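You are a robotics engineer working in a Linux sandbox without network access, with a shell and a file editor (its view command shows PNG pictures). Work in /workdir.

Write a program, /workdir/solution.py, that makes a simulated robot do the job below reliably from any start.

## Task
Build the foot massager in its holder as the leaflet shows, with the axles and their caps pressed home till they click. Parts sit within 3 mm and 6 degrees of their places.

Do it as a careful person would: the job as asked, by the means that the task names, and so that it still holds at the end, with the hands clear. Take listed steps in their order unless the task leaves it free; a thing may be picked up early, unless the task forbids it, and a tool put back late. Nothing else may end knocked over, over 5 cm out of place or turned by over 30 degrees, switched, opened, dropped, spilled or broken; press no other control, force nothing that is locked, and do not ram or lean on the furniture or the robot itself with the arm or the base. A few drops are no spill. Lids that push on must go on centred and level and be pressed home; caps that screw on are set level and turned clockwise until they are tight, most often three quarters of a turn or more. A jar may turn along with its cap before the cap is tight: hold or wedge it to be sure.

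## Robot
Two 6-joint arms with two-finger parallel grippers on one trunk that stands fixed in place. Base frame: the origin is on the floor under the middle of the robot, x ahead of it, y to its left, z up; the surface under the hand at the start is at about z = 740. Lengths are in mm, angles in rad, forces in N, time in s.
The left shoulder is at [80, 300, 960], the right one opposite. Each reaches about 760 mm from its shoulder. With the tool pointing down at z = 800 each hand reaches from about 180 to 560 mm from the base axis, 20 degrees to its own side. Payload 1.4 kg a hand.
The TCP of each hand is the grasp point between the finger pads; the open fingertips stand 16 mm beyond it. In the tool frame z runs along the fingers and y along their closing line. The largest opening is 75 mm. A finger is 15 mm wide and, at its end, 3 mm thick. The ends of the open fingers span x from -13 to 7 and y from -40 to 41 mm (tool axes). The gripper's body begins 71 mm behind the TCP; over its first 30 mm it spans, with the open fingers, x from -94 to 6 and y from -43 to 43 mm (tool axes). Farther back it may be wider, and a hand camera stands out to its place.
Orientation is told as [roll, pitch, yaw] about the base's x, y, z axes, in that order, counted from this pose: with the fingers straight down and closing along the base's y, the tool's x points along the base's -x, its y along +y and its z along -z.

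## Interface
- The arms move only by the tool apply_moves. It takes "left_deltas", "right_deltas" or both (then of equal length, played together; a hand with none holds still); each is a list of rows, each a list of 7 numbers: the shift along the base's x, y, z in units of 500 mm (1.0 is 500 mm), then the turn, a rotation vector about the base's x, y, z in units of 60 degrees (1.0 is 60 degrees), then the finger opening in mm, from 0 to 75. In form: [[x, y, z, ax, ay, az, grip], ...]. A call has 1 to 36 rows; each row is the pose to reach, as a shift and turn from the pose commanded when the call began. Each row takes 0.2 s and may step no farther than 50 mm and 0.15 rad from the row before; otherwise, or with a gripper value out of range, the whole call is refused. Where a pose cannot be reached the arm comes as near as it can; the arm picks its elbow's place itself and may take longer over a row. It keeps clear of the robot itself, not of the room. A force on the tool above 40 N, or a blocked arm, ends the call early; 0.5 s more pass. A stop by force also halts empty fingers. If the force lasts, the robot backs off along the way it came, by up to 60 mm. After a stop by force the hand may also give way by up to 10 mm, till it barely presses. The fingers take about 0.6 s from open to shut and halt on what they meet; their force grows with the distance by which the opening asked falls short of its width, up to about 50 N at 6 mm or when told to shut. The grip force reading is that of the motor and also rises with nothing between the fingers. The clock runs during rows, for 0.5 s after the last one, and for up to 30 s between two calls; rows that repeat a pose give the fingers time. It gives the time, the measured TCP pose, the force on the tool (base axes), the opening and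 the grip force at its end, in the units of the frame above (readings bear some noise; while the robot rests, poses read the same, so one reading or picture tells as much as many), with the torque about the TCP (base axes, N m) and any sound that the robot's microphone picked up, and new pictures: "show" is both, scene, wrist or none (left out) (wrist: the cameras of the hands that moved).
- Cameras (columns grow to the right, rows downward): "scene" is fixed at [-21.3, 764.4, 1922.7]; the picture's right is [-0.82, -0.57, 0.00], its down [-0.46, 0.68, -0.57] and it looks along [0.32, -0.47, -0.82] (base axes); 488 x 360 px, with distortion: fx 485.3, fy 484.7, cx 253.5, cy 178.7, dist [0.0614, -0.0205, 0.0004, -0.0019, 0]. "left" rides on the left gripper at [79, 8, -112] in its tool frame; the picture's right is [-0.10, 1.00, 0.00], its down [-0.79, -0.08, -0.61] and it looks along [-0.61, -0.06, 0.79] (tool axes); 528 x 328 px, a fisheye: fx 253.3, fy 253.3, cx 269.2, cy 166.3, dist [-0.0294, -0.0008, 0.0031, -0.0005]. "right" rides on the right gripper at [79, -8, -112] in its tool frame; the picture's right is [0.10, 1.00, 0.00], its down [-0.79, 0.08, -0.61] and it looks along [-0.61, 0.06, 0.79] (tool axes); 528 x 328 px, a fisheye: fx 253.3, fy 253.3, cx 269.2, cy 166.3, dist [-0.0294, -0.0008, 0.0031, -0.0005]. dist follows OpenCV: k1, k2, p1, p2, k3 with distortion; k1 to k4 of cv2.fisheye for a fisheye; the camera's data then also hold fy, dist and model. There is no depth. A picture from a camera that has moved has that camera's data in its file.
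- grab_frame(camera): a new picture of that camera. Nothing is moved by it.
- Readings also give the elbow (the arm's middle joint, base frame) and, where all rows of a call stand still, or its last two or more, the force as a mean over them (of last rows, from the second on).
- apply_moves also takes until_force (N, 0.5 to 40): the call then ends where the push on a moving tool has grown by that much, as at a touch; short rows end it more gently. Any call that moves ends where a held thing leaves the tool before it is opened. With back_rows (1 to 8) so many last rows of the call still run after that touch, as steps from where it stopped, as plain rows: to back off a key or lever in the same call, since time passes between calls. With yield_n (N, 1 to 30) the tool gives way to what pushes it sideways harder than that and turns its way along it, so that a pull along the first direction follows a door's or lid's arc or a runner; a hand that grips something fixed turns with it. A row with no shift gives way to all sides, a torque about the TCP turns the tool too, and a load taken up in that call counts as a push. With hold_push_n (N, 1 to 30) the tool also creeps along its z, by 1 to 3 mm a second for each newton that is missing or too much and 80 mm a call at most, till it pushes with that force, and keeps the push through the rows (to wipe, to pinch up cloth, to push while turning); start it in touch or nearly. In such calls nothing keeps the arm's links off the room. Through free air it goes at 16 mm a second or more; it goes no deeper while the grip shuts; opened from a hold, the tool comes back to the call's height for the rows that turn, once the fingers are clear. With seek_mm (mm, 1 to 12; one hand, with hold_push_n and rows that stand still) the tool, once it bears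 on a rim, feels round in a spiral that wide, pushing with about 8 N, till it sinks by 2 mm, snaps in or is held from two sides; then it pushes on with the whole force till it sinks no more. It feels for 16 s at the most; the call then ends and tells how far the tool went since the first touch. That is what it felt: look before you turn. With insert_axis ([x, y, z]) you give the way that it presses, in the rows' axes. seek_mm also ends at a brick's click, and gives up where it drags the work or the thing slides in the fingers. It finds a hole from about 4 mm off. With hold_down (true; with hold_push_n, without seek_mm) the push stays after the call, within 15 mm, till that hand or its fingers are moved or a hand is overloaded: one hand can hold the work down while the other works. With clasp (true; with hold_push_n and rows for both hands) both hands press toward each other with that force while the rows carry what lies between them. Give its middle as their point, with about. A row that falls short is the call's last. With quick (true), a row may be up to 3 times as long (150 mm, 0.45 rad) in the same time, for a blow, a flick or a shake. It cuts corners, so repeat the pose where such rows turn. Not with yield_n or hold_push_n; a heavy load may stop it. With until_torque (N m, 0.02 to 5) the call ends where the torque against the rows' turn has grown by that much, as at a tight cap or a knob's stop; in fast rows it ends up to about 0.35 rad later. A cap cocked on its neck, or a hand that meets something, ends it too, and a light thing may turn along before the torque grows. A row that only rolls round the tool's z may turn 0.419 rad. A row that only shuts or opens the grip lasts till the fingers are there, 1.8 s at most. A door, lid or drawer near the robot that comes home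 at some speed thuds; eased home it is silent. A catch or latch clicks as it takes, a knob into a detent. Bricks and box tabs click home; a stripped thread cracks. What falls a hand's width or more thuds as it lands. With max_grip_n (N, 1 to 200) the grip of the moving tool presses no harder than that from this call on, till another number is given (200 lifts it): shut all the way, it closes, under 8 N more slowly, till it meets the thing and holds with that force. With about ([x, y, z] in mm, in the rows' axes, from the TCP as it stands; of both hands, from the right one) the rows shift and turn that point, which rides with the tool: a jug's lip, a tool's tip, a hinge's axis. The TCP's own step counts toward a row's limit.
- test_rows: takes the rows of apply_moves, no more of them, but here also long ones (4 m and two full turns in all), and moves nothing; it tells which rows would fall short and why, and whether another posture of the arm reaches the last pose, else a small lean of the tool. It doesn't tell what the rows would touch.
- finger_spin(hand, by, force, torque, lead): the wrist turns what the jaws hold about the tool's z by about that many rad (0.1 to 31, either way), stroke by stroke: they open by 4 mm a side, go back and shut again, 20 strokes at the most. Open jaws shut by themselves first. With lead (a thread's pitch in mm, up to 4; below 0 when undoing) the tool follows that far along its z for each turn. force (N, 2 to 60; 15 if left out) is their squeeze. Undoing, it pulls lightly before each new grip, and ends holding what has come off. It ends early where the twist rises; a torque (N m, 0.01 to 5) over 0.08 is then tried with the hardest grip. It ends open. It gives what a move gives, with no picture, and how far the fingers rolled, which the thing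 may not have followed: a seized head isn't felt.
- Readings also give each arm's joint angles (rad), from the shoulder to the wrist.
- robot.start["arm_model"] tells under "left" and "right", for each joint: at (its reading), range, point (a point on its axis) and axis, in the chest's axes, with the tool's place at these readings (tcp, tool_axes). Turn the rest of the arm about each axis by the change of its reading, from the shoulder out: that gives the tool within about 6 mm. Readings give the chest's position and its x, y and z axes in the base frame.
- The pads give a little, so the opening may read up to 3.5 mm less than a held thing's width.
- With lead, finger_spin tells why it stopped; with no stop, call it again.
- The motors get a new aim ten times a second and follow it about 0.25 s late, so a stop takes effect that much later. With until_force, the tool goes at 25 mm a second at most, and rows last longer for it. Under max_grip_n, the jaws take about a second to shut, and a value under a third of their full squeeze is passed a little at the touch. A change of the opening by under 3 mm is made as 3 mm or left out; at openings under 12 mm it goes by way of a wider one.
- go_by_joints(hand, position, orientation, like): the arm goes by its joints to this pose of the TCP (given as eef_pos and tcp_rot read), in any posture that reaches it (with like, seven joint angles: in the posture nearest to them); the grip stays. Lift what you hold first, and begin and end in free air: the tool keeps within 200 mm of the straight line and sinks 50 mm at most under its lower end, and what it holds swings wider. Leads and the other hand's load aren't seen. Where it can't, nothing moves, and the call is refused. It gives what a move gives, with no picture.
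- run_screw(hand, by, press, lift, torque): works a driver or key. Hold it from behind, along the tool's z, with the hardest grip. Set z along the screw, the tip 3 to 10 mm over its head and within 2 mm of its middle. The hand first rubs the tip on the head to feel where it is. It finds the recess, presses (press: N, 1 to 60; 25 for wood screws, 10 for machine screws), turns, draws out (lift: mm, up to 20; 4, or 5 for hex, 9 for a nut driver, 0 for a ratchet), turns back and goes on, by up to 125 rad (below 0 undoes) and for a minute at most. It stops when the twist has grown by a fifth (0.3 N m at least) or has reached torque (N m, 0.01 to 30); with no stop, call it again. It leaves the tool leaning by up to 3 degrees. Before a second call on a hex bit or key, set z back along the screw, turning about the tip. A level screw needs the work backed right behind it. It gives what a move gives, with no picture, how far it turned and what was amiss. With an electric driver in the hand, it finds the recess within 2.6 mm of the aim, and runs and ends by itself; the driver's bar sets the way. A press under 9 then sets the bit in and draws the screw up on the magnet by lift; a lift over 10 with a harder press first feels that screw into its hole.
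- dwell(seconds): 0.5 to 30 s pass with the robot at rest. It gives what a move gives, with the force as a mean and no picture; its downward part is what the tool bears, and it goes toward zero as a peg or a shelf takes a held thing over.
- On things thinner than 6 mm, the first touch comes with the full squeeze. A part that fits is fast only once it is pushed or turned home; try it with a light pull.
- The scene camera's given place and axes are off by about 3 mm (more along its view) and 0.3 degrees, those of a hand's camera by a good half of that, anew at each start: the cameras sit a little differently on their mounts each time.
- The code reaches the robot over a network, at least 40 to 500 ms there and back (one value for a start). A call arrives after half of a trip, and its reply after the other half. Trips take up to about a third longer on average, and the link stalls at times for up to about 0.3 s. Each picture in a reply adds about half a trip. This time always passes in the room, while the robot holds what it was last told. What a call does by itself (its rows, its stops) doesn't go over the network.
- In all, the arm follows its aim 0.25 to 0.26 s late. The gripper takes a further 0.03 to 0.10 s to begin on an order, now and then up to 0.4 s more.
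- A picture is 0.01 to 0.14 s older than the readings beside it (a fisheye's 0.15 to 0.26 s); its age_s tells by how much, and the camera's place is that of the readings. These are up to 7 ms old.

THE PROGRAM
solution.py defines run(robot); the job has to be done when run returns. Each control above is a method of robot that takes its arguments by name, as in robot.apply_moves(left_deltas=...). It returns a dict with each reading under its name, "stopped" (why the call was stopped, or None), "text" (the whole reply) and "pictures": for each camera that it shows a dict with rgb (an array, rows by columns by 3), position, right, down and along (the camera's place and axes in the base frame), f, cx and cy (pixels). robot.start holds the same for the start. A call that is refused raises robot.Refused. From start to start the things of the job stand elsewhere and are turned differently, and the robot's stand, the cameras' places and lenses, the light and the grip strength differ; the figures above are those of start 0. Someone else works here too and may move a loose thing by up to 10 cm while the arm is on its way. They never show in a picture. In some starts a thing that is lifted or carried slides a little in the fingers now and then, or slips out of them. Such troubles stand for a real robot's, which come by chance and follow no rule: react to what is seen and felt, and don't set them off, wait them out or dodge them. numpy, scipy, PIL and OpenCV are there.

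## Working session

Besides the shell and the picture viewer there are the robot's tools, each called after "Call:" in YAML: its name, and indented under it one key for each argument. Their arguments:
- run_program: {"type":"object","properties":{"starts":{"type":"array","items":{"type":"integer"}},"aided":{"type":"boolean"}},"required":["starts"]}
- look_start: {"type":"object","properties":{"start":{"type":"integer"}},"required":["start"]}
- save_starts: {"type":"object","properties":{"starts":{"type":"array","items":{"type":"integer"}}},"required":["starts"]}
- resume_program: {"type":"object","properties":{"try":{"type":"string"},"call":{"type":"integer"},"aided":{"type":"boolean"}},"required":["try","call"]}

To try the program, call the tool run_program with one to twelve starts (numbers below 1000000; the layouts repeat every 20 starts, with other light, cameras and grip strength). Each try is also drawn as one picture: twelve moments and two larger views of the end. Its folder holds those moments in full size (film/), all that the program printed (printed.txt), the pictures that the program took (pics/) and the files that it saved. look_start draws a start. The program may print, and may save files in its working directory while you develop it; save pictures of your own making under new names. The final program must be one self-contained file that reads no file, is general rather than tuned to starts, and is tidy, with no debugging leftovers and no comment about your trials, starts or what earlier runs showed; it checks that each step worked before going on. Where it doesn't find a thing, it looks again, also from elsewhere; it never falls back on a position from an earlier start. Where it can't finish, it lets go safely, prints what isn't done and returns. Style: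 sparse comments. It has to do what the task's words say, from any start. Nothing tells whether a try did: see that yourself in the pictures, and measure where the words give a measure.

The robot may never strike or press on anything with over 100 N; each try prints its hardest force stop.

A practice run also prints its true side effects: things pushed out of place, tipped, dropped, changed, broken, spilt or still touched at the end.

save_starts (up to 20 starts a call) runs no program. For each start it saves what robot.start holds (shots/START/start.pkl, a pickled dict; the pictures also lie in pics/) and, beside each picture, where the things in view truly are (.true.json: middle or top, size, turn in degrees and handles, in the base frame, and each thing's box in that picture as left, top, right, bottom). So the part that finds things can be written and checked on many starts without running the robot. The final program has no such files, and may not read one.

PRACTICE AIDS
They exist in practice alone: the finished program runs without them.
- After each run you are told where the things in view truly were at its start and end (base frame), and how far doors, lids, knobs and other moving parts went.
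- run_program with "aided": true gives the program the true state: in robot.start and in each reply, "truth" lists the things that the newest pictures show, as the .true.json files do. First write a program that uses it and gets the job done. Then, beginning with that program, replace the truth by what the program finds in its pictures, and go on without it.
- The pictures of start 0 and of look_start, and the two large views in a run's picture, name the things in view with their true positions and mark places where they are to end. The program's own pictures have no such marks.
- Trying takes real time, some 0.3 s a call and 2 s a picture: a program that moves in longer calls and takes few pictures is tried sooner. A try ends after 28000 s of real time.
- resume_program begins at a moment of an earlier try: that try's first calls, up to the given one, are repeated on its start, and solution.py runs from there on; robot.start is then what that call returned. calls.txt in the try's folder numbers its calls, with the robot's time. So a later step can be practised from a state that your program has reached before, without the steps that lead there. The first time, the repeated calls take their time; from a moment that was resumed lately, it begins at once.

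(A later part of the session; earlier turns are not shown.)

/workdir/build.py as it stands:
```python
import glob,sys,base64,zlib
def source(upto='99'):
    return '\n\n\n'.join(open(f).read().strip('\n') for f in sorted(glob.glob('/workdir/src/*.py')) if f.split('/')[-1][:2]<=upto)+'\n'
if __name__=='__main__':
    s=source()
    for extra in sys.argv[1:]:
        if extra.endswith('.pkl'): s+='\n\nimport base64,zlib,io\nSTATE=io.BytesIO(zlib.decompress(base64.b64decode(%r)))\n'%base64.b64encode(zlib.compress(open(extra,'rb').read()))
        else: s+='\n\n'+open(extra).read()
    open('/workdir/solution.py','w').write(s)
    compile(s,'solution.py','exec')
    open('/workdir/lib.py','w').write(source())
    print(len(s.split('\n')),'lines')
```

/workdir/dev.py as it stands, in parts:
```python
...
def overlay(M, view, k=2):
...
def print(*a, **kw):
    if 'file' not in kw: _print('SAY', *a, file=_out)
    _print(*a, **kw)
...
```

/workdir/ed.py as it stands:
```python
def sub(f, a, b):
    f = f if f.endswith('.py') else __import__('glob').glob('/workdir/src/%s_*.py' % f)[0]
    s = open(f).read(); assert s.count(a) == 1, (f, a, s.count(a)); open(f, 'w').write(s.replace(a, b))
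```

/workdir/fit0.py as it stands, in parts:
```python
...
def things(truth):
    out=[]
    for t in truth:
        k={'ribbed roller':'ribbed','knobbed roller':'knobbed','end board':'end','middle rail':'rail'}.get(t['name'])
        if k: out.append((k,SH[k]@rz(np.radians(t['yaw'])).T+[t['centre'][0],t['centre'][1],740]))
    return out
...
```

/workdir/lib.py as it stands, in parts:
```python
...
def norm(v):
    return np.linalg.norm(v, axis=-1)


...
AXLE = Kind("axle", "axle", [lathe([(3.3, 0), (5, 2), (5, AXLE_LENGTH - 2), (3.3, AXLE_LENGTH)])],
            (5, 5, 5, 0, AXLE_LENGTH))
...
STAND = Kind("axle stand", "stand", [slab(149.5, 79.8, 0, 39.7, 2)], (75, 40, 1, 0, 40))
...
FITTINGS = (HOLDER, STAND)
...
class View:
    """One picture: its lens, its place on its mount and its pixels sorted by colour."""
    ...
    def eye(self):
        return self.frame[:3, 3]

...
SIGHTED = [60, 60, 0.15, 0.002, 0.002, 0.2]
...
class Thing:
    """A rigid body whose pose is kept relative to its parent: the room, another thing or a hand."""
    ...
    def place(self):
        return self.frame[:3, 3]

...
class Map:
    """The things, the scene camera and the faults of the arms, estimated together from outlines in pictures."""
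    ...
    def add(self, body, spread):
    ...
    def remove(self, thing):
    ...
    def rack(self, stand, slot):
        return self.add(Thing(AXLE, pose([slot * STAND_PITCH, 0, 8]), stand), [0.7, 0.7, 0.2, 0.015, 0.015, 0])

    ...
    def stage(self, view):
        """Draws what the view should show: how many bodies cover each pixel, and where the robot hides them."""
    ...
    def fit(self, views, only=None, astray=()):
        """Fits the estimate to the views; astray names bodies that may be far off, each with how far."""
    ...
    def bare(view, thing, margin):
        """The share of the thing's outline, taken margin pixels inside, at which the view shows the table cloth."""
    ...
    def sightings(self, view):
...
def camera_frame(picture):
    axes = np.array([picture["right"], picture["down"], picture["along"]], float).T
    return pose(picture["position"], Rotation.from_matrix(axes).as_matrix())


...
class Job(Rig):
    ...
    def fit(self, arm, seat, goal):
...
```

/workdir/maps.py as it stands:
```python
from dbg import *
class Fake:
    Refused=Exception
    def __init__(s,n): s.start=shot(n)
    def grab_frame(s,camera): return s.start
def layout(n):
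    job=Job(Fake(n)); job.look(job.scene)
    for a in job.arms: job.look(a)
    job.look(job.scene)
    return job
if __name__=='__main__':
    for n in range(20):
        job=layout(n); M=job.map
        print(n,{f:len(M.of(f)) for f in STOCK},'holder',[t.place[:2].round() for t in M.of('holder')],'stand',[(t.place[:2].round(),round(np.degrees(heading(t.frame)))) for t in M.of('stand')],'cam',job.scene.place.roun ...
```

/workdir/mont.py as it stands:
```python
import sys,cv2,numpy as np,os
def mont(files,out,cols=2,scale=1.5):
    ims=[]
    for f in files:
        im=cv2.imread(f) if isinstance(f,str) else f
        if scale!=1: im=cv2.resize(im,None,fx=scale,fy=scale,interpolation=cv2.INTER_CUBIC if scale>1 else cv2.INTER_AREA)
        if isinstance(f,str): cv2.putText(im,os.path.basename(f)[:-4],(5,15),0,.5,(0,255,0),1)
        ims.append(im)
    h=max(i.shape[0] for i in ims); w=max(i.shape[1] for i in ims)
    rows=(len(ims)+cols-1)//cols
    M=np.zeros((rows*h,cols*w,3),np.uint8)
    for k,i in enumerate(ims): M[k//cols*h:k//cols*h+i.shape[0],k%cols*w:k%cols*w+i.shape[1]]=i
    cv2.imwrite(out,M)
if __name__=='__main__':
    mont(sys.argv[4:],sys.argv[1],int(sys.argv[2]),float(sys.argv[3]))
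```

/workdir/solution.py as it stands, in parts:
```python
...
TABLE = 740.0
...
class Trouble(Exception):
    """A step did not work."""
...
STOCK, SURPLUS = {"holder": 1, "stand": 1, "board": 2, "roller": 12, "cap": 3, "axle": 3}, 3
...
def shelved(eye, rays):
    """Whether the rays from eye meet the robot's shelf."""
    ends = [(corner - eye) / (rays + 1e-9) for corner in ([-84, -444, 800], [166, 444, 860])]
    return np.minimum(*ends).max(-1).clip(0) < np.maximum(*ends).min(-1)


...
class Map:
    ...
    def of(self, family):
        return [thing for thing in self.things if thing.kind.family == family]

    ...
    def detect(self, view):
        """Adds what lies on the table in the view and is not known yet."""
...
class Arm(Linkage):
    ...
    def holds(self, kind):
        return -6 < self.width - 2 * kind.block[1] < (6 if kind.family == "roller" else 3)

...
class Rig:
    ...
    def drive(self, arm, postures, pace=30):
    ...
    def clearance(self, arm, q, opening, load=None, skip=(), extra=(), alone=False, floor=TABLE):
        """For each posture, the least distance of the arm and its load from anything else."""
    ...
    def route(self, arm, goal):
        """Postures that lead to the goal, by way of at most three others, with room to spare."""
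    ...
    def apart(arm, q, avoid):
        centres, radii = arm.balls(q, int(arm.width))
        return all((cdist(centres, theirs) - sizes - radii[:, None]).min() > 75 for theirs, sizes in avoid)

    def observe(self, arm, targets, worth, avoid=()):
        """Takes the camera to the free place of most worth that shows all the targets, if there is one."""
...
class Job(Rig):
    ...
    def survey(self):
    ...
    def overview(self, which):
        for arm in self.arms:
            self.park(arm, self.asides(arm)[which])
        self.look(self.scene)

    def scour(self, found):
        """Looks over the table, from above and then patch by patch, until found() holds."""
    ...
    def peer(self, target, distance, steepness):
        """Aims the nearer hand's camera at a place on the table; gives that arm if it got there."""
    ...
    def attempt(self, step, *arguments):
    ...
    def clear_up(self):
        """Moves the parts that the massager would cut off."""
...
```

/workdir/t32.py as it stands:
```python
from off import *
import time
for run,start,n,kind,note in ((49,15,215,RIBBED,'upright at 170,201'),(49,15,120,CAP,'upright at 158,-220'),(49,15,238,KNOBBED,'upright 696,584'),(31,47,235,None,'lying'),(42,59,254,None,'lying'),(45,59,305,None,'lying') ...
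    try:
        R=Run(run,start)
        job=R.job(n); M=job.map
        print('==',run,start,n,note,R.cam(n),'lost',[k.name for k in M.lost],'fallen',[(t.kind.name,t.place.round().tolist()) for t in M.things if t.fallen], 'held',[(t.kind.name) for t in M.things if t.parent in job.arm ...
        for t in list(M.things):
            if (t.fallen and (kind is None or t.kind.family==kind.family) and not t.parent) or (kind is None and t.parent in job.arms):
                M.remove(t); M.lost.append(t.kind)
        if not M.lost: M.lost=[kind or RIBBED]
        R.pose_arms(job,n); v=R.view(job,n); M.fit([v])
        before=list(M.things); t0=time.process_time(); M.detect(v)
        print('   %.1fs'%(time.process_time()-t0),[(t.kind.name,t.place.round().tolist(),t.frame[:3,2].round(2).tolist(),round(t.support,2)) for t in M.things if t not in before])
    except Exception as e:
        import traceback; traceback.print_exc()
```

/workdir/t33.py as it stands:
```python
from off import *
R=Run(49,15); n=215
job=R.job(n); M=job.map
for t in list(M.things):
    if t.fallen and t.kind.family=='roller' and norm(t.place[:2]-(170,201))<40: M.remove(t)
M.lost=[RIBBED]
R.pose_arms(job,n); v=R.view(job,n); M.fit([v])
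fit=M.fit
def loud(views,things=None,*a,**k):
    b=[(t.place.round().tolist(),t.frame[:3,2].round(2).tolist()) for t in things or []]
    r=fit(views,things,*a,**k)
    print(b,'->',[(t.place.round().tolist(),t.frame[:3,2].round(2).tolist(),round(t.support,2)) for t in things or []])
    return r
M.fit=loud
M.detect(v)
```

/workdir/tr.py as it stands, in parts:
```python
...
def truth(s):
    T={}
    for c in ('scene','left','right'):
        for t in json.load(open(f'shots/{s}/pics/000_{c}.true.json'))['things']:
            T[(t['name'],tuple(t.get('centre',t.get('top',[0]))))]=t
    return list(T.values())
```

View /workdir/v/a62.png

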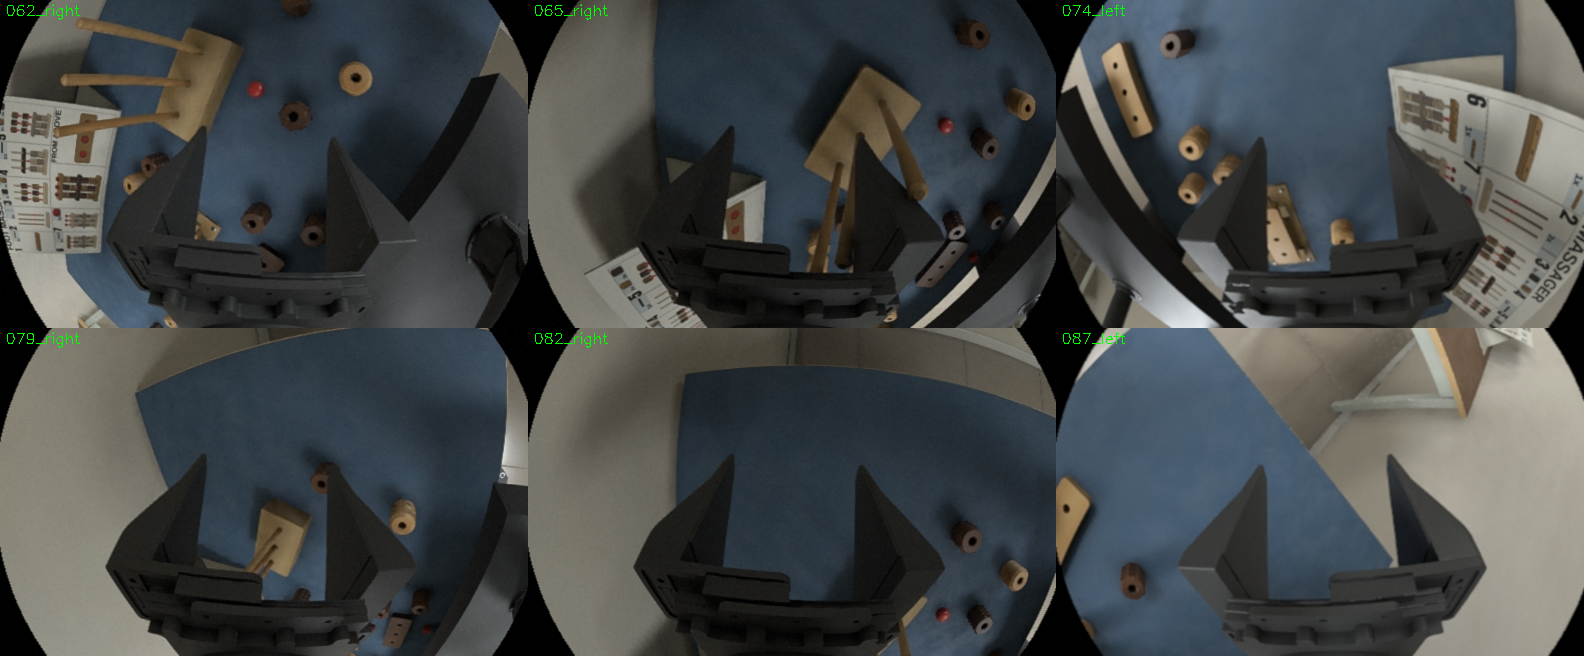

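Call:
save_starts:
  starts: [500,501,502,503,504,505,506,507,508,509,510,511,512,513,514,515,516,517,518,519]

```text
shots/500: start.pkl, pics/000_scene.true.json, pics/000_right.true.json, pics/000_left.true.json
shots/501: start.pkl, pics/000_scene.true.json, pics/000_right.true.json, pics/000_left.true.json
shots/502: start.pkl, pics/000_scene.true.json, pics/000_right.true.json, pics/000_left.true.json
shots/503: start.pkl, pics/000_scene.true.json, pics/000_right.true.json, pics/000_left.true.json
shots/504: start.pkl, pics/000_scene.true.json, pics/000_right.true.json, pics/000_left.true.json
shots/505: start.pkl, pics/000_scene.true.json, pics/000_right.true.json, pics/000_left.true.json
shots/506: start.pkl, pics/000_scene.true.json, pics/000_right.true.json, pics/000_left.true.json
shots/507: start.pkl, pics/000_scene.true.json, pics/000_right.true.json, pics/000_left.true.json
shots/508: start.pkl, pics/000_scene.true.json, pics/000_right.true.json, pics/000_left.true.json
shots/509: start.pkl, pics/000_scene.true.json, pics/000_right.true.json, pics/000_left.true.json
shots/510: start.pkl, pics/000_scene.true.json, pics/000_right.true.json, pics/000_left.true.json
shots/511: start.pkl, pics/000_scene.true.json, pics/000_right.true.json, pics/000_left.true.json
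shots/512: start.pkl, pics/000_scene.true.json, pics/000_right.true.json, pics/000_left.true.json
shots/513: start.pkl, pics/000_scene.true.json, pics/000_right.true.json, pics/000_left.true.json
shots/514: start.pkl, pics/000_scene.true.json, pics/000_right.true.json, pics/000_left.true.json
shots/515: start.pkl, pics/000_scene.true.json, pics/000_right.true.json, pics/000_left.true.json
shots/516: start.pkl, pics/000_scene.true.json, pics/000_right.true.json, pics/000_left.true.json
shots/517: start.pkl, pics/000_scene.true.json, pics/000_right.true.json, pics/000_left.true.json
shots/518: start.pkl, pics/000_scene.true.json, pics/000_right.true.json, pics/000_left.true.json
shots/519: start.pkl, pics/000_scene.true.json, pics/000_right.true.json, pics/000_left.true.json
```

Call:
save_starts:
  starts: [520,521,522,523,524,525,526,527,528,529,530,531,532,533,534,535,536,537,538,539]

```text
shots/520: start.pkl, pics/000_scene.true.json, pics/000_right.true.json, pics/000_left.true.json
shots/521: start.pkl, pics/000_scene.true.json, pics/000_right.true.json, pics/000_left.true.json
shots/522: start.pkl, pics/000_scene.true.json, pics/000_right.true.json, pics/000_left.true.json
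shots/523: start.pkl, pics/000_scene.true.json, pics/000_right.true.json, pics/000_left.true.json
shots/524: start.pkl, pics/000_scene.true.json, pics/000_right.true.json, pics/000_left.true.json
shots/525: start.pkl, pics/000_scene.true.json, pics/000_right.true.json, pics/000_left.true.json
shots/526: start.pkl, pics/000_scene.true.json, pics/000_right.true.json, pics/000_left.true.json
shots/527: start.pkl, pics/000_scene.true.json, pics/000_right.true.json, pics/000_left.true.json
shots/528: start.pkl, pics/000_scene.true.json, pics/000_right.true.json, pics/000_left.true.json
shots/529: start.pkl, pics/000_scene.true.json, pics/000_right.true.json, pics/000_left.true.json
shots/530: start.pkl, pics/000_scene.true.json, pics/000_right.true.json, pics/000_left.true.json
shots/531: start.pkl, pics/000_scene.true.json, pics/000_right.true.json, pics/000_left.true.json
shots/532: start.pkl, pics/000_scene.true.json, pics/000_right.true.json, pics/000_left.true.json
shots/533: start.pkl, pics/000_scene.true.json, pics/000_right.true.json, pics/000_left.true.json
shots/534: start.pkl, pics/000_scene.true.json, pics/000_right.true.json, pics/000_left.true.json
shots/535: start.pkl, pics/000_scene.true.json, pics/000_right.true.json, pics/000_left.true.json
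shots/536: start.pkl, pics/000_scene.true.json, pics/000_right.true.json, pics/000_left.true.json
shots/537: start.pkl, pics/000_scene.true.json, pics/000_right.true.json, pics/000_left.true.json
shots/538: start.pkl, pics/000_scene.true.json, pics/000_right.true.json, pics/000_left.true.json
shots/539: start.pkl, pics/000_scene.true.json, pics/000_right.true.json, pics/000_left.true.json
```

```bash
cd /workdir; nproc; cat tr.py; cat par.py; for d in runs/*; do f=$(ls $d/pics/*_scene.png 2>/dev/null | sed -n 2p); echo -n "$(basename $d):$(basename ${f:-none} .png | cut -c1-3) "; done; echo; python3 -c "
import json
t=json.load(open('/workdir/shots/62/pics/000_scene.true.json')); print(type(t), len(t)); print(t[0] if isinstance(t,list) else list(t)[:5]); print([x['name'] for x in t] if isinstance(t,list) else '')"
```

```text
2
import json,glob
def truth(s):
    T={}
    for c in ('scene','left','right'):
        for t in json.load(open(f'shots/{s}/pics/000_{c}.true.json'))['things']:
            T[(t['name'],tuple(t.get('centre',t.get('top',[0]))))]=t
    return list(T.values())
TWIST, ROLL, BACK = 0.0, 1.4, -5
002_start1:non 003_start2:002 004_start2:non 004_start22:non 005_start2:021 006_start0:006 006_start2:006 007_start2:006 008_start2:006 009_start2:006 010_start2:006 011_start2:non 012_start2:006 013_start2:006 014_start2:non 015_start3:non 016_start2:006 017_start0:006 017_start2:006 018_start1:007 018_start2:006 018_start4:007 018_start5:006 018_start6:006 018_start7:007 019_start2:non 020_start2:non 021_start2:non 022_start2:641 023_start2:216 024_start2:non 025_start20:006 025_start26:006 025_start27:006 025_start29:006 026_start24:006 026_start28:006 026_start30:006 026_start31:006 026_start32:006 026_start33:006 027_start30:non 028_start34:006 028_start35:006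 028_start36:006 029_start37:006 029_start38:006 029_start39:006 029_start49:006 029_start55:006 029_start56:007 030_start56:non 031_start40:006 031_start41:006 031_start42:006 031_start43:006 031_start44:006 031_start45:006 031_start46:006 031_start47:006 032_start41:non 033_start41:236 034_start41:164 035_start41:168 036_start45:031 037_start48:006 037_start50:006 037_start51:006 037_start52:006 037_start53:006 037_start54:006 038_start57:006 038_start58:006 038_start59:007 038_start61:006 039_start52:006 039_start57:006 039_start59:007 040_start59:289 041_start59:292 042_start59:320 043_start59:346 044_start59:441 045_start59:349 046_start60:006 046_start66:006 046_start67:007 046_start69:006 046_start72:006 047_start2:006 047_start6:005 048_start15:006 048_start4:006 049_start14:006 049_start15:006 050_start62:006 050_start63:006 050_start64:006 050_start65:006 050_start86:006 050_start87:006 
<class 'dict'> 2
['time_s', 'things']
```

```bash
cd /workdir && python3 - <<'EOF'
from tr import truth
for t in truth(62): print({k:v for k,v in t.items() if k!='box'})
EOF
```

```text
{'name': 'ribbed roller', 'centre': [277.0, 190.0, 761.0], 'size': [38.0, 36.0, 42.0], 'yaw': 111.0, 'tilt': 0, 'foot_top_z': [740.0, 782.0]}
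{'name': 'knobbed roller', 'centre': [214.0, -158.0, 761.0], 'size': [38.0, 36.0, 42.0], 'yaw': -95.0, 'tilt': 0, 'foot_top_z': [740.0, 782.0]}
{'name': 'ribbed roller', 'centre': [509.0, -26.0, 761.0], 'size': [38.0, 36.0, 42.0], 'yaw': -156.0, 'tilt': 0, 'foot_top_z': [740.0, 782.0]}
{'name': 'knobbed roller', 'centre': [317.0, -273.0, 761.0], 'size': [38.0, 36.0, 42.0], 'yaw': -161.0, 'tilt': 0, 'foot_top_z': [740.0, 782.0]}
{'name': 'ribbed roller', 'centre': [323.0, 265.0, 761.0], 'size': [38.0, 36.0, 42.0], 'yaw': -100.0, 'tilt': 0, 'foot_top_z': [740.0, 782.0]}
{'name': 'knobbed roller', 'centre': [291.0, -122.0, 761.0], 'size': [38.0, 36.0, 42.0], 'yaw': -23.0, 'tilt': 0, 'foot_top_z': [740.0, 782.0]}
{'name': 'middle rail', 'centre': [242.0, -3.0, 747.0], 'size': [150.0, 50.0, 14.0], 'yaw': -91.0, 'tilt': 0, 'foot_top_z': [740.0, 754.0]}
{'name': 'knobbed roller', 'centre': [393.0, -406.0, 761.0], 'size': [38.0, 36.0, 42.0], 'yaw': -62.0, 'tilt': 0, 'foot_top_z': [740.0, 782.0]}
{'name': 'ribbed roller', 'centre': [498.0, 39.0, 761.0], 'size': [38.0, 36.0, 42.0], 'yaw': -167.0, 'tilt': 0, 'foot_top_z': [740.0, 782.0]}
{'name': 'knobbed roller', 'centre': [480.0, -89.0, 761.0], 'size': [38.0, 36.0, 42.0], 'yaw': -10.0, 'tilt': 0, 'foot_top_z': [740.0, 782.0]}
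{'name': 'ribbed roller', 'centre': [278.0, -350.0, 761.0], 'size': [38.0, 36.0, 42.0], 'yaw': -133.0, 'tilt': 0, 'foot_top_z': [740.0, 782.0]}
{'name': 'knobbed roller', 'centre': [353.0, 404.0, 761.0], 'size': [38.0, 36.0, 42.0], 'yaw': 93.0, 'tilt': 0, 'foot_top_z': [740.0, 782.0]}
{'name': 'ribbed roller', 'centre': [355.0, 207.0, 761.0], 'size': [38.0, 36.0, 42.0], 'yaw': -2.0, 'tilt': 0, 'foot_top_z': [740.0, 782.0]}
{'name': 'end board', 'centre': [230.0, 378.0, 749.0], 'size': [150.0, 50.0, 18.0], 'yaw': -90.0, 'tilt': 0, 'foot_top_z': [740.0, 758.0]}
{'name': 'wooden axle', 'centre': [462.0, -192.0, 860.0], 'size': [10.0, 10.0, 224.0], 'yaw': -85.0, 'tilt': 0, 'foot_top_z': [748.0, 972.0]}
{'name': 'wooden axle', 'centre': [466.0, -240.0, 860.0], 'size': [10.0, 10.0, 224.0], 'yaw': -85.0, 'tilt': 0, 'foot_top_z': [748.0, 972.0]}
```

```bash
cd /workdir && cat > t35.py <<'EOF'
# holder / stand hypotheses on many scene pictures
from dbg import *
import glob,os,re,multiprocessing as mp
def pictures():
    out=[]
    for d in sorted(glob.glob('shots/*')): out.append((int(d.split('/')[1]),d+'/pics/000_scene'))
    seen=set()
    for d in sorted(glob.glob('runs/*'),reverse=True):
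        s=int(d.split('start')[1]); fs=sorted(glob.glob(d+'/pics/*_scene.png'))
        if s in seen or len(fs)<3 or fs[1].split('/')[-1][:3] not in('005','006','007'): continue
        seen.add(s); out+=[(s,f[:-4]) for f in fs[:3]]
    return out
def load(f):
    p=json.load(open(f+'.json')); p['rgb']=cv2.imread(f+'.png')[...,::-1].copy()
    M=Map(); S=M.add(Thing(None,camera_frame(p)),[4,4,4,.006,.006,.006])
    return M,View(p,S,np.eye(4))
def one(a):
    s,f=a; M,v=load(f); M.stage(v)
    sg=sorted([x for x in M.sightings(v) if x[1] in FITTINGS],key=lambda s:-s[0]); rows=[]
    for w,k,fr in sg:
        if any(r[1]==k.name and norm(r[2]-fr[:2,3])<60 for r in rows): continue
        t=M.add(Thing(k,fr),SIGHTED)
        if (M.bare(v,t,5) or 0)>0.5: M.remove(t); continue
        ax=[M.rack(t,j) for j in (-1,0,1)] if k is STAND else []
        M.fit([v],[t,*ax]); rows.append((w,k.name,t.place[:2].copy(),t.support,t.clash,[(round(x.support,2),round(x.clash,2),x.shown) for x in ax])); M.remove(t)
    return s,f,rows
if __name__=='__main__':
    P=pictures(); print(len(P))
    with mp.Pool(2) as pool: R=pool.map(one,P)
    pickle.dump(R,open('v/t35.pkl','wb'))
EOF
export OMP_NUM_THREADS=1 OPENBLAS_NUM_THREADS=1; time python3 t35.py; cat > t36.py <<'EOF'
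import pickle,numpy as np
R=pickle.load(open('v/t35.pkl','rb')); norm=np.linalg.norm
H={};S={}
for l in range(20):
    H[l]=np.median([r[2] for s,f,rows in R if s%20==l for r in rows if r[1]=='holder' and r[3]>0.7],0)
    S[l]=np.median([r[2] for s,f,rows in R if s%20==l for r in rows if r[1]!='holder' and max(a[0] for a in r[5])>0.7],0)
pickle.dump((H,S),open('v/HS.pkl','wb'))
G={}
for s,f,rows in R:
    for r in rows:
        at='holder' if norm(r[2]-H[s%20])<70 else 'stand' if norm(r[2]-S[s%20])<70 else 'other'
        G.setdefault((r[1],at),[]).append((r,s,f))
for k,v in sorted(G.items()):
    print(k,len(v),'worth',np.percentile([r[0][0] for r in v],[0,5,50,95,100]).round(2),'support',np.percentile([r[0][3] for r in v],[0,2,5,25,50,95,100]).round(2),'clash',np.percentile([r[0][4] for r in v],[0,50,95,100]).round(2))
    if k[0]!='holder':
        print('      best axle support',np.percentile([max(a[0] for a in r[0][5]) for r in v],[0,2,5,25,50,95,100]).round(2),' median axle clash',np.percentile([np.median([a[1] for a in r[0][5]]) for r in v],[0,5,25,50,95,100]).round(2))
for r,s,f in G[('holder','holder')]:
    if r[3]<0.65: print('weak holder',s,f,round(r[0],2),(r[2]-H[s%20]).round(),round(r[3],2))
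for r,s,f in G.get(('holder','stand'),[])+G.get(('holder','other'),[]):
    if r[3]>0.45: print('strong false holder',s,f,round(r[0],2),r[2].round(),round(r[3],2),round(r[4],2))
EOF
python3 t36.py
```

```text
232
('axle stand', 'holder') 219 worth [1.01 1.12 1.32 1.38 1.48] support [0.2  0.27 0.31 0.52 0.69 0.79 0.81] clash [0.   0.   0.1  0.33]
      best axle support [0.   0.   0.   0.   0.08 0.3  0.43]  median axle clash [0.   0.   0.21 0.3  0.55 0.65]
('axle stand', 'other') 4 worth [1.02 1.02 1.03 1.07 1.08] support [0.34 0.34 0.35 0.35 0.37 0.4  0.41] clash [0. 0. 0. 0.]
      best axle support [0.   0.   0.   0.   0.38 0.82 0.83]  median axle clash [0.   0.   0.   0.05 0.5  0.57]
('axle stand', 'stand') 203 worth [1.01 1.08 1.34 1.44 1.45] support [0.47 0.54 0.59 0.94 1.   1.   1.  ] clash [0.   0.   0.   0.05]
      best axle support [0.   0.33 0.5  0.83 1.   1.   1.  ]  median axle clash [0.   0.   0.   0.   0.   0.07]
('holder', 'holder') 210 worth [1.   1.14 1.48 1.5  1.5 ] support [0.44 0.52 0.64 0.89 0.93 1.   1.  ] clash [0. 0. 0. 0.]
('holder', 'stand') 44 worth [1.   1.01 1.05 1.26 1.32] support [0.22 0.23 0.26 0.49 0.55 0.75 0.76] clash [0.   0.18 0.32 0.32]
weak holder 500 shots/500/pics/000_scene 1.11 [6. 4.] 0.59
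weak holder 526 shots/526/pics/000_scene 1.04 [ 17. -15.] 0.54
weak holder 533 shots/533/pics/000_scene 1.14 [-2. -2.] 0.64
weak holder 7 shots/7/pics/000_scene 1.04 [ 4. -1.] 0.44
weak holder 69 runs/046_start69/pics/000_scene 1.0 [3. 1.] 0.62
weak holder 43 runs/031_start43/pics/000_scene 1.14 [4. 0.] 0.61
weak holder 55 runs/029_start55/pics/000_scene 1.06 [ 1. -2.] 0.49
weak holder 39 runs/029_start39/pics/000_scene 1.17 [1. 2.] 0.63
weak holder 39 runs/029_start39/pics/030_scene 1.05 [2. 3.] 0.5
weak holder 36 runs/028_start36/pics/000_scene 1.39 [ 1. -0.] 0.59
weak holder 36 runs/028_start36/pics/032_scene 1.13 [ 0. -3.] 0.52
weak holder 7 runs/018_start7/pics/000_scene 1.04 [ 4. -1.] 0.44
strong false holder 10 shots/10/pics/000_scene 1.04 [ 598. -425.] 0.65 0.22
strong false holder 5 shots/5/pics/000_scene 1.13 [ 507. -140.] 0.57 0.01
strong false holder 506 shots/506/pics/000_scene 1.21 [ 541. -572.] 0.5 0.32
strong false holder 510 shots/510/pics/000_scene 1.26 [ 583. -428.] 0.64 0.14
strong false holder 6 shots/6/pics/000_scene 1.01 [ 537. -595.] 0.49 0.23
strong false holder 62 runs/050_start62/pics/030_scene 1.12 [ 488. -283.] 0.75 0.09
strong false holder 6 runs/047_start6/pics/000_scene 1.01 [ 537. -595.] 0.49 0.23
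strong false holder 6 runs/047_start6/pics/005_scene 1.02 [ 536. -595.] 0.5 0.22
strong false holder 6 runs/047_start6/pics/029_scene 1.06 [ 533. -555.] 0.47 0.12
strong false holder 66 runs/046_start66/pics/030_scene 1.02 [ 538. -539.] 0.58 0.22
strong false holder 60 runs/046_start60/pics/006_scene 1.03 [ 413. -248.] 0.74 0.1
strong false holder 54 runs/037_start54/pics/006_scene 1.2 [ 487. -235.] 0.67 0.07
strong false holder 54 runs/037_start54/pics/030_scene 1.03 [ 484. -227.] 0.51 0.05
strong false holder 53 runs/037_start53/pics/000_scene 1.24 [ 503. -382.] 0.59 0.2
strong false holder 53 runs/037_start53/pics/006_scene 1.26 [ 503. -381.] 0.61 0.22
strong false holder 53 runs/037_start53/pics/030_scene 1.25 [ 502. -382.] 0.61 0.23
strong false holder 50 runs/037_start50/pics/006_scene 1.19 [ 583. -426.] 0.69 0.15
strong false holder 46 runs/031_start46/pics/000_scene 1.02 [ 536. -540.] 0.58 0.2
strong false holder 46 runs/031_start46/pics/006_scene 1.04 [ 536. -540.] 0.59 0.2
strong false holder 46 runs/031_start46/pics/030_scene 1.04 [ 536. -539.] 0.59 0.2
strong false holder 45 runs/031_start45/pics/000_scene 1.11 [ 515. -141.] 0.53 0.0
strong false holder 40 runs/031_start40/pics/000_scene 1.1 [ 416. -243.] 0.52 0.07
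strong false holder 40 runs/031_start40/pics/006_scene 1.14 [ 413. -243.] 0.52 0.07
strong false holder 38 runs/029_start38/pics/000_scene 1.31 [ 535. -397.] 0.76 0.07
strong false holder 38 runs/029_start38/pics/006_scene 1.32 [ 534. -395.] 0.73 0.09
strong false holder 37 runs/029_start37/pics/006_scene 1.11 [ 592. -267.] 0.54 0.14
strong false holder 37 runs/029_start37/pics/030_scene 1.11 [ 596. -266.] 0.46 0.07
strong false holder 33 runs/026_start33/pics/006_scene 1.02 [ 497. -455.] 0.59 0.22
strong false holder 31 runs/026_start31/pics/006_scene 1.01 [ 579. -168.] 0.56 0.16
strong false holder 30 runs/026_start30/pics/000_scene 1.05 [ 587. -424.] 0.54 0.24
strong false holder 30 runs/026_start30/pics/006_scene 1.04 [ 586. -424.] 0.53 0.25
strong false holder 20 runs/025_start20/pics/000_scene 1.03 [ 411. -253.] 0.75 0.07
strong false holder 5 runs/018_start5/pics/000_scene 1.13 [ 507. -140.] 0.57 0.01
strong false holder 0 runs/017_start0/pics/006_scene 1.02 [ 421. -240.] 0.57 0.14
strong false holder 0 runs/017_start0/pics/027_scene 1.02 [ 422. -239.] 0.57 0.16
real	3m1.246s
user	5m45.680s
sys	0m3.559s
```

```bash
cd /workdir && python3 - <<'EOF'
from ed import sub
sub('50','''    def detect(self, view):
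        """Adds what lies on the table in the view and is not known yet."""
        self.stage(view)
        added, sightings = [], sorted(self.sightings(view), key=lambda sighting: -sighting[0])
''','''    def detect(self, view, wary):
        """Adds what lies on the table in the view and is not known yet.

        The holder and the stand have much the same outline; if wary, a stand counts only where it shows an axle.
        """
        self.stage(view)
        added, sightings = [], sorted(self.sightings(view), key=lambda seen: -seen[0] - (wary and seen[1] is STAND))
''')
sub('50','''            added.append(self.add(thing, SIGHTED))
            for slot in self.racked if kind is STAND else ():
                self.rack(thing, slot)
            self.stage(view)
''','''            added.append(self.add(thing, SIGHTED))
            axles = [self.rack(thing, slot) for slot in self.racked if kind is STAND]
            if wary and axles:
                self.fit([view], [thing, *axles])
                if max(axle.support for axle in axles) < 0.45:
                    self.remove(added.pop())
            self.stage(view)
''')
sub('50','''    def slots(self, stand):''','''    def clear(self):
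        while self.things:
            self.remove(self.things[0])

    def slots(self, stand):''')
sub('70','''        self.map.detect(view)
''','''        self.map.detect(view, wary=not self.holder)
''')
sub('70','''    def route(self, arm, goal):''','''    def route(self, arm, goal, floor=TABLE):''')
sub('70','''np.array([start, goal]), arm.width, load, floor=TABLE + 30)''','''np.array([start, goal]), arm.width, load, floor=floor + 30)''')
sub('70','''postures, arm.width, load, floor=TABLE + 30) - wanted''','''postures, arm.width, load, floor=floor + 30) - wanted''')
sub('70','''    def observe(self, arm, targets, worth, avoid=()):''','''    def observe(self, arm, targets, worth, avoid=(), floor=TABLE):''')
sub('70','''        order = np.flatnonzero((shows & ~shelved(eyes, targets - eyes)).all(1))
''','''        order = np.flatnonzero((shows & ~shelved(eyes, targets - eyes)).all(1) & (eyes[:, 0, 2] > floor))
''')
sub('70','''        free = (k for k in order if self.apart(arm, q[k], avoid) and self.clearance(arm, q[k:k + 1], arm.width)[0] > 25)
''','''        free = (k for k in order
                if self.apart(arm, q[k], avoid) and self.clearance(arm, q[k:k + 1], arm.width, floor=floor)[0] > 25)
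''')
sub('70','''self.drive(arm, self.route(arm, q[k]))''','''self.drive(arm, self.route(arm, q[k], floor))''')
sub('70',''' & (eyes[:, 0, 2] > floor))''',''')''')
sub('90','''    def survey(self):
''','''    def survey(self, first):
''')
sub('90','''        self.overview(0)
        for arm in self.arms:''','''        self.overview(first)
        for arm in self.arms:''')
sub('90','''        self.overview(1)
        self.scour(lambda: all(len(self.map.of(family)) >= count for family, count in STOCK.items()))
        if not self.map.of("holder"):
            raise Trouble("the holder is not to be seen")
''','''        self.overview(1 - first)
        self.scour(lambda: all(len(self.map.of(family)) >= count for family, count in STOCK.items()))
        for kind in FITTINGS:
            if not self.map.of(kind.family):
                self.overview(first)
                self.map.clear()
                raise Trouble(f"the {kind.name} is not to be seen")
''')
sub('90','''        """Looks over the table, from above and then patch by patch, until found() holds."""
''','''        """Looks over the table until found() holds; from well above as long as a tall thing is not on the map."""
''')
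sub('90','''            arm = self.peer(np.array([x, y, TABLE]), 330, 1.0)
''','''            tall = 0 if self.map.of("stand") and self.map.of("leaflet") else TALLEST
            arm = self.peer(np.array([x, y, TABLE]), 330 + tall / 2.5, 1.0, TABLE + tall)
''')
sub('90','''    def peer(self, target, distance, steepness):''','''    def peer(self, target, distance, steepness, floor=TABLE):''')
sub('90','''self.observe(arm, target[None], worth) else''','''self.observe(arm, target[None], worth, floor=floor) else''')
sub('90','''PATIENCE = 40
''','''PATIENCE, TALLEST = 40, 240
''')
sub('90','''        if not self.holder:
            self.survey()
            self.clear_up()
''','''        if not any(self.attempt(self.survey, first) for first in (0, 1, 0)):
            raise Trouble("the table could not be mapped")
        self.clear_up()
''')
EOF
python3 build.py; awk 'length>120{print FILENAME": "FNR}' solution.py; cat dev.py | head -60; cat dry.py | head -70
```

```text
2257 lines
# ---- development aids (never part of the final program)
import pickle, time
np.set_printoptions(precision=2, suppress=True, linewidth=200)
_out = open('log.txt', 'w', buffering=1)
def log(*a): print(*a, file=_out)
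def overlay(M, view, k=2):
    M.stage(view)
    im = cv2.resize(np.clip(view.rgb[..., ::-1], 0, 255).astype(np.uint8), None, fx=k, fy=k, interpolation=cv2.INTER_CUBIC)
    for t in view.things:
        c = (0, 255, 0) if t.kind in (RIBBED, END) else (255, 255, 0) if t.kind in (KNOBBED, RAIL) else (255, 0, 255)
        if t.clash > .15: c = (0, 0, 255)
        for h in t.hulls() + [carry(t.frame, h) for h in t.kind.holes]:
            p = view.project(outline(h, view.eye, 0.005)[0])
            for a in np.rint(((p + .5) * k - .5) * 8).astype(np.int32)[::2]: cv2.circle(im, tuple(map(int, a)), 4, c, -1, cv2.LINE_AA, 3)
    return im
CAP_CALLS, CAP_WALL = 1100, 4200
class Spy:
    def __init__(s, robot):
        s.r, s.start, s.Refused, s.n, s.last = robot, robot.start, robot.Refused, 0, robot.start
    def __getattr__(s, name):
        def call(**kw):
            if s.n > CAP_CALLS or time.time() - T0 > CAP_WALL: raise RuntimeError('ABORT')
            o = getattr(s.r, name)(**kw); s.n += 1
            if name != 'grab_frame': s.last = o
            if 'truth' in o: s.truth = o['truth']
            extra = [l for l in o['text'].split('\n') if l and not l.startswith(('left_', 'right_', 'clock', 'chest', 'left joints', 'right joints', 'stops so'))] if name != 'grab_frame' else []
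            extra += [k for k in o if not k.startswith(('left', 'right', 'clock', 'chest', 'text', 'stopped', 'pictures', 'truth', 'heard', 'stops so'))] if name != 'grab_frame' else []
            if extra or o.get('stopped'): log('   #%d' % s.n, extra)
            return o
        return call
_measure = Rig.measure
def measure(self, *mounts, **kw):
    t0 = time.process_time()
    before = [m.frame.copy() for m in mounts]
    views = _measure(self, *mounts, **kw)
    for v, b in zip(views, before):
        name = getattr(v.mount, 'side', 'scene')
        cv2.imwrite('o%03d_%s.jpg' % (self.robot.n, name), overlay(self.map, v), [cv2.IMWRITE_JPEG_QUALITY, 85])
        g = gap(v.mount.frame, b); load = getattr(v.mount, 'load', None)
        log('  look #%d %s moved %s %.2fdeg sup %s %s %.1fs' % (self.robot.n, name, g[:3].round(1), np.degrees(norm(g[3:])),
              ''.join('%d' % min(9, t.support * 10) for t in v.things), '' if not load else 'load %s %s %.2f' % (load.local[:3, 3].round(1), (load.local[:3, 2] * 57).round(1), load.support), time.process_time() - t0))
    return views
Rig.measure = measure
_look = Rig.look
def look(self, mount):
    old = set(self.map.things)
    views = _look(self, mount)
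    text = ''.join(' +%s%s%s' % (t.kind.name[:3], t.place[:2].round(), '%s%.2f' % (t.frame[:3, 2], t.support) if t.fallen else '') for t in self.map.things if t not in old) + ''.join(' -%s%s' % (t.kind.name[:3], t.place[:2].round()) for t in old if t not in self.map.things)
    if text: log('  MAP #%d' % self.robot.n, text if len(text) < 200 else len(self.map.things))
    return views
Rig.look = look

_settle = Rig.settle
def settle(self, arm, goal, point, slack, *more):
    n = self.robot.n; miss = lambda: (lever(arm.frame[:3, :3] @ point) @ gap(goal, arm.frame)) * [1, 1, 1, 57, 57, 57]
    m0 = miss(); ok = _settle(self, arm, goal, point, slack, *more)
    log('  settle #%d' % self.robot.n, ok, self.robot.n - n, 'calls', m0.round(1), '->', miss().round(1))
    return ok
Rig.settle = settle

from maps import *
import sys,os
def exact(n):
    f='/tmp/layout%d.pkl'%n
    if not os.path.exists(f):
        M=layout(n).map
        keep=[(t.kind.name,t.frame) for t in M.things if t.kind in (HOLDER,STAND,CAP,LEAFLET)]
        T=truth(n)
        ax=[np.array(t['centre']) for t in T if 'axle' in t['name']]
        if not M.of('stand'):
            d=ax[1]-ax[0]; keep.append((STAND.name,standing(*ax[1][:2],np.arctan2(d[1],d[0]))))
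        keep+=[(t['name'],standing(*t['centre'][:2],np.radians(t['yaw']))) for t in T if 'axle' not in t['name']]
        pickle.dump(keep,open(f,'wb'))
    job=Job(Fake(n)); M=job.map
    K={k.name:k for k in (RIBBED,KNOBBED,END,RAIL,CAP,HOLDER,STAND,LEAFLET)}
    for name,frame in pickle.load(open(f,'rb')):
        t=M.add(Thing(K[name],frame),np.ones(6))
        if t.kind is STAND:
            for k in (-1,0,1): M.add(Thing(AXLE,pose([k*STAND_PITCH,0,8]),t),np.ones(6))
    job.holder=M.of('holder')[0]
    for a in job.arms:
        a.q=job.perch(a,-25); a.nudge(np.zeros(len(a.index)))
    return job
def draw(job,title=''):
    im=np.full((330,660,3),255,np.uint8)
    P=lambda p: np.rint(np.c_[330-p[:,1]/2,400-p[:,0]/2]).astype(np.int32)
    cv2.fillPoly(im,[P(np.array([[0,-440],[160,-440],[160,440],[0,440]]))],(200,200,200))
    for x in range(200,800,100): cv2.line(im,*map(tuple,P(np.array([[x,-700],[x,700]])).tolist()),(230,230,230))
    for y in range(-600,700,100): cv2.line(im,*map(tuple,P(np.array([[150,y],[800,y]])).tolist()),(230,230,230) if y else (180,180,180))
    col={RIBBED:(0,180,220),KNOBBED:(0,60,120),END:(0,180,220),RAIL:(0,60,120),CAP:(0,0,255),HOLDER:(0,160,0),STAND:(200,0,200),LEAFLET:(255,200,200),AXLE:(0,0,0)}
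    for t in sorted(job.map.things,key=lambda t:-t.kind.block[0]):
        cv2.fillPoly(im,[cv2.convexHull(P(t.hulls()[0]))],col[t.kind])
    cv2.putText(im,title,(5,25),0,.8,(0,0,0),2)
    return im
def move(job,parts,seat,now):
    arm,part,goal=job.plan.fetch(parts,seat,now)
    hold=inverse(goal)@part.frame; text=''
    room=job.clearance(arm,arm.posture(goal[None]),OPENING[part.kind.family],skip=[part],alone=True)[0]
    part.parent,part.local,arm.load=arm,hold,part
    try:
        action,end=job.plan.deliver(arm,seat,now)
        text+=arm.side[0]+('<%d>'%room if room<4 else '')
        if action=='pass':
            give,take=job.plan.meeting(arm,seat)
            hold=inverse(take)@give@hold; arm.load=None; arm=job.other(arm)
            part.parent,part.local,arm.load=arm,hold,part
            action,end=job.plan.deliver(arm,seat); text+='>'+arm.side[0]
    except Trouble:
        job.map.remove(part); raise
    finally: arm.load=None
    if action=='fit':
        c=job.plan.at_seat(arm,seat,inverse(hold)[None])[0][0]
        if c>1.5: text+='%d'%c
        if seat.kind in PUSH:
            m=arm.might(arm.posture(end[None]))[0]
            if m<PUSH[seat.kind]-4: text+='(%d)'%m
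        part.parent,part.local=job.holder,seat.local; seat.part=part
    else: part.parent,part.local=None,end@hold
    return text
def dry(n,shift=(0,0)):
    t0=time.process_time()
    job=exact(n); M=job.map
    for t in M.things:
        if not t.parent: t.local=shifted(t.local,np.r_[shift,0])
    if min(t.hulls()[0][:,0].min() for t in M.things)<135 or not(365<job.holder.place[0]<545 and -260<job.holder.place[1]<170): return
    out=[]
    for k in range(6):
        part=next(filter(job.plan.stranded,job.loose()),None)
        if not part: break
        at=part.place[:2].round()
```

```bash
cd /workdir && sed -i 's/M.detect(v)/M.detect(v,False)/' t32.py t33.py && cat > t37.py <<'EOF'
from t35 import *
H,S=pickle.load(open('v/HS.pkl','rb'))
def one(a):
    s,f=a; M,v=load(f); t0=time.process_time(); M.detect(v,True); out=[]
    for fam,T in (('holder',H),('stand',S)):
        got=M.of(fam); out.append('-' if not got else 'ok' if norm(got[0].place[:2]-T[s%20])<25 else 'FALSE')
    return s,f,out,len(M.things),time.process_time()-t0
if __name__=='__main__':
    import collections
    with mp.Pool(2) as pool: R=pool.map(one,pictures())
    print(collections.Counter((tuple(r[2]),'start' if '000_' in r[1] else 'parked') for r in R), max(r[4] for r in R))
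    for r in R:
        if 'FALSE' in r[2] or ('000_' not in r[1] and r[2]!=['ok','ok']): print(r[:4])
EOF
export OMP_NUM_THREADS=1 OPENBLAS_NUM_THREADS=1; time python3 t37.py; sed -n 60,140p dev.py | grep -n "def run" -A40
```

```text
Counter({(('ok', 'ok'), 'parked'): 99, (('ok', 'ok'), 'start'): 80, (('ok', '-'), 'start'): 19, (('-', 'ok'), 'start'): 13, (('ok', '-'), 'parked'): 10, (('-', '-'), 'start'): 4, (('-', 'ok'), 'parked'): 2, (('-', '-'), 'parked'): 2, (('ok', 'FALSE'), 'start'): 1, (('ok', 'FALSE'), 'parked'): 1, (('FALSE', '-'), 'start'): 1}) 2.4887526889999947
(526, 'shots/526/pics/000_scene', ['ok', 'FALSE'], 21)
(87, 'runs/050_start87/pics/006_scene', ['ok', '-'], 19)
(87, 'runs/050_start87/pics/029_scene', ['ok', '-'], 13)
(62, 'runs/050_start62/pics/006_scene', ['ok', '-'], 16)
(57, 'runs/039_start57/pics/006_scene', ['ok', 'FALSE'], 17)
(61, 'runs/038_start61/pics/006_scene', ['ok', '-'], 18)
(61, 'runs/038_start61/pics/028_scene', ['ok', '-'], 16)
(54, 'runs/037_start54/pics/030_scene', ['ok', '-'], 17)
(50, 'runs/037_start50/pics/030_scene', ['-', 'ok'], 18)
(48, 'runs/037_start48/pics/006_scene', ['ok', '-'], 16)
(44, 'runs/031_start44/pics/029_scene', ['ok', '-'], 15)
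(41, 'runs/031_start41/pics/006_scene', ['ok', '-'], 18)
(41, 'runs/031_start41/pics/031_scene', ['ok', '-'], 11)
(40, 'runs/031_start40/pics/000_scene', ['FALSE', '-'], 14)
(38, 'runs/029_start38/pics/030_scene', ['-', '-'], 13)
(1, 'runs/018_start1/pics/028_scene', ['-', '-'], 5)
(0, 'runs/017_start0/pics/027_scene', ['-', 'ok'], 13)
real	3m39.237s
user	7m1.830s
sys	0m3.390s
```

```bash
cd /workdir && cat > t38.py <<'EOF'
from t35 import *
H,S=pickle.load(open('v/HS.pkl','rb')); ims=[]
for s,f in ((526,'shots/526/pics/000_scene'),(57,'runs/039_start57/pics/006_scene'),(40,'runs/031_start40/pics/000_scene'),(87,'runs/050_start87/pics/006_scene'),(61,'runs/038_start61/pics/006_scene'),(41,'runs/031_start41/pics/031_scene')):
    M,v=load(f); M.detect(v,True)
    print(s,'true',H[s%20].round(),S[s%20].round(),[(t.kind.name,t.place[:2].round().tolist(),round(float(t.support),2),round(float(t.clash),2)) for t in M.things if t.kind.block[0]>50 or t.kind is AXLE])
    ims.append(overlay(M,v,1,False))
cv2.imwrite('v/a.png',np.vstack([np.hstack(ims[:3]),np.hstack(ims[3:])]))
EOF
python3 t38.py; grep -n "def run" -B3 -A32 dev.py
```

```text
526 true [ 480. -245.] [ 530. -570.] [('axle stand', [549.0, -588.0], 0.96, 0.0), ('axle', [552.0, -636.0], 0.55, 0.0), ('axle', [549.0, -588.0], 0.67, 0.0), ('axle', [547.0, -540.0], 0.53, 0.0), ('end board', [415.0, 46.0], 0.51, 0.0), ('holder', [496.0, -262.0], 0.51, 0.0)]
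57 true [486.  51.] [ 586. -237.] [('axle stand', [582.0, -212.0], 1.0, 0.0), ('axle', [577.0, -260.0], 1.0, 0.0), ('axle', [582.0, -212.0], 0.97, 0.0), ('axle', [586.0, -164.0], 0.88, 0.0), ('middle rail', [317.0, 102.0], 1.0, 0.0), ('end board', [330.0, 304.0], 0.97, 0.0), ('holder', [483.0, 56.0], 0.95, 0.0)]
40 true [428.  96.] [ 402. -219.] [('middle rail', [314.0, 174.0], 1.0, 0.0), ('end board', [331.0, 451.0], 1.0, 0.0), ('holder', [413.0, -240.0], 0.51, 0.07)]
87 true [530.  51.] [ 630. -253.] [('middle rail', [376.0, 37.0], 0.94, 0.0), ('holder', [520.0, 56.0], 0.95, 0.0), ('end board', [584.0, 434.0], 1.0, 0.0)]
61 true [432.  96.] [ 556. -190.] [('middle rail', [281.0, 63.0], 1.0, 0.0), ('end board', [264.0, 433.0], 1.0, 0.0), ('holder', [436.0, 96.0], 0.98, 0.0)]
41 true [432.  96.] [ 556. -190.] [('holder', [436.0, 100.0], 0.93, 0.0)]
```

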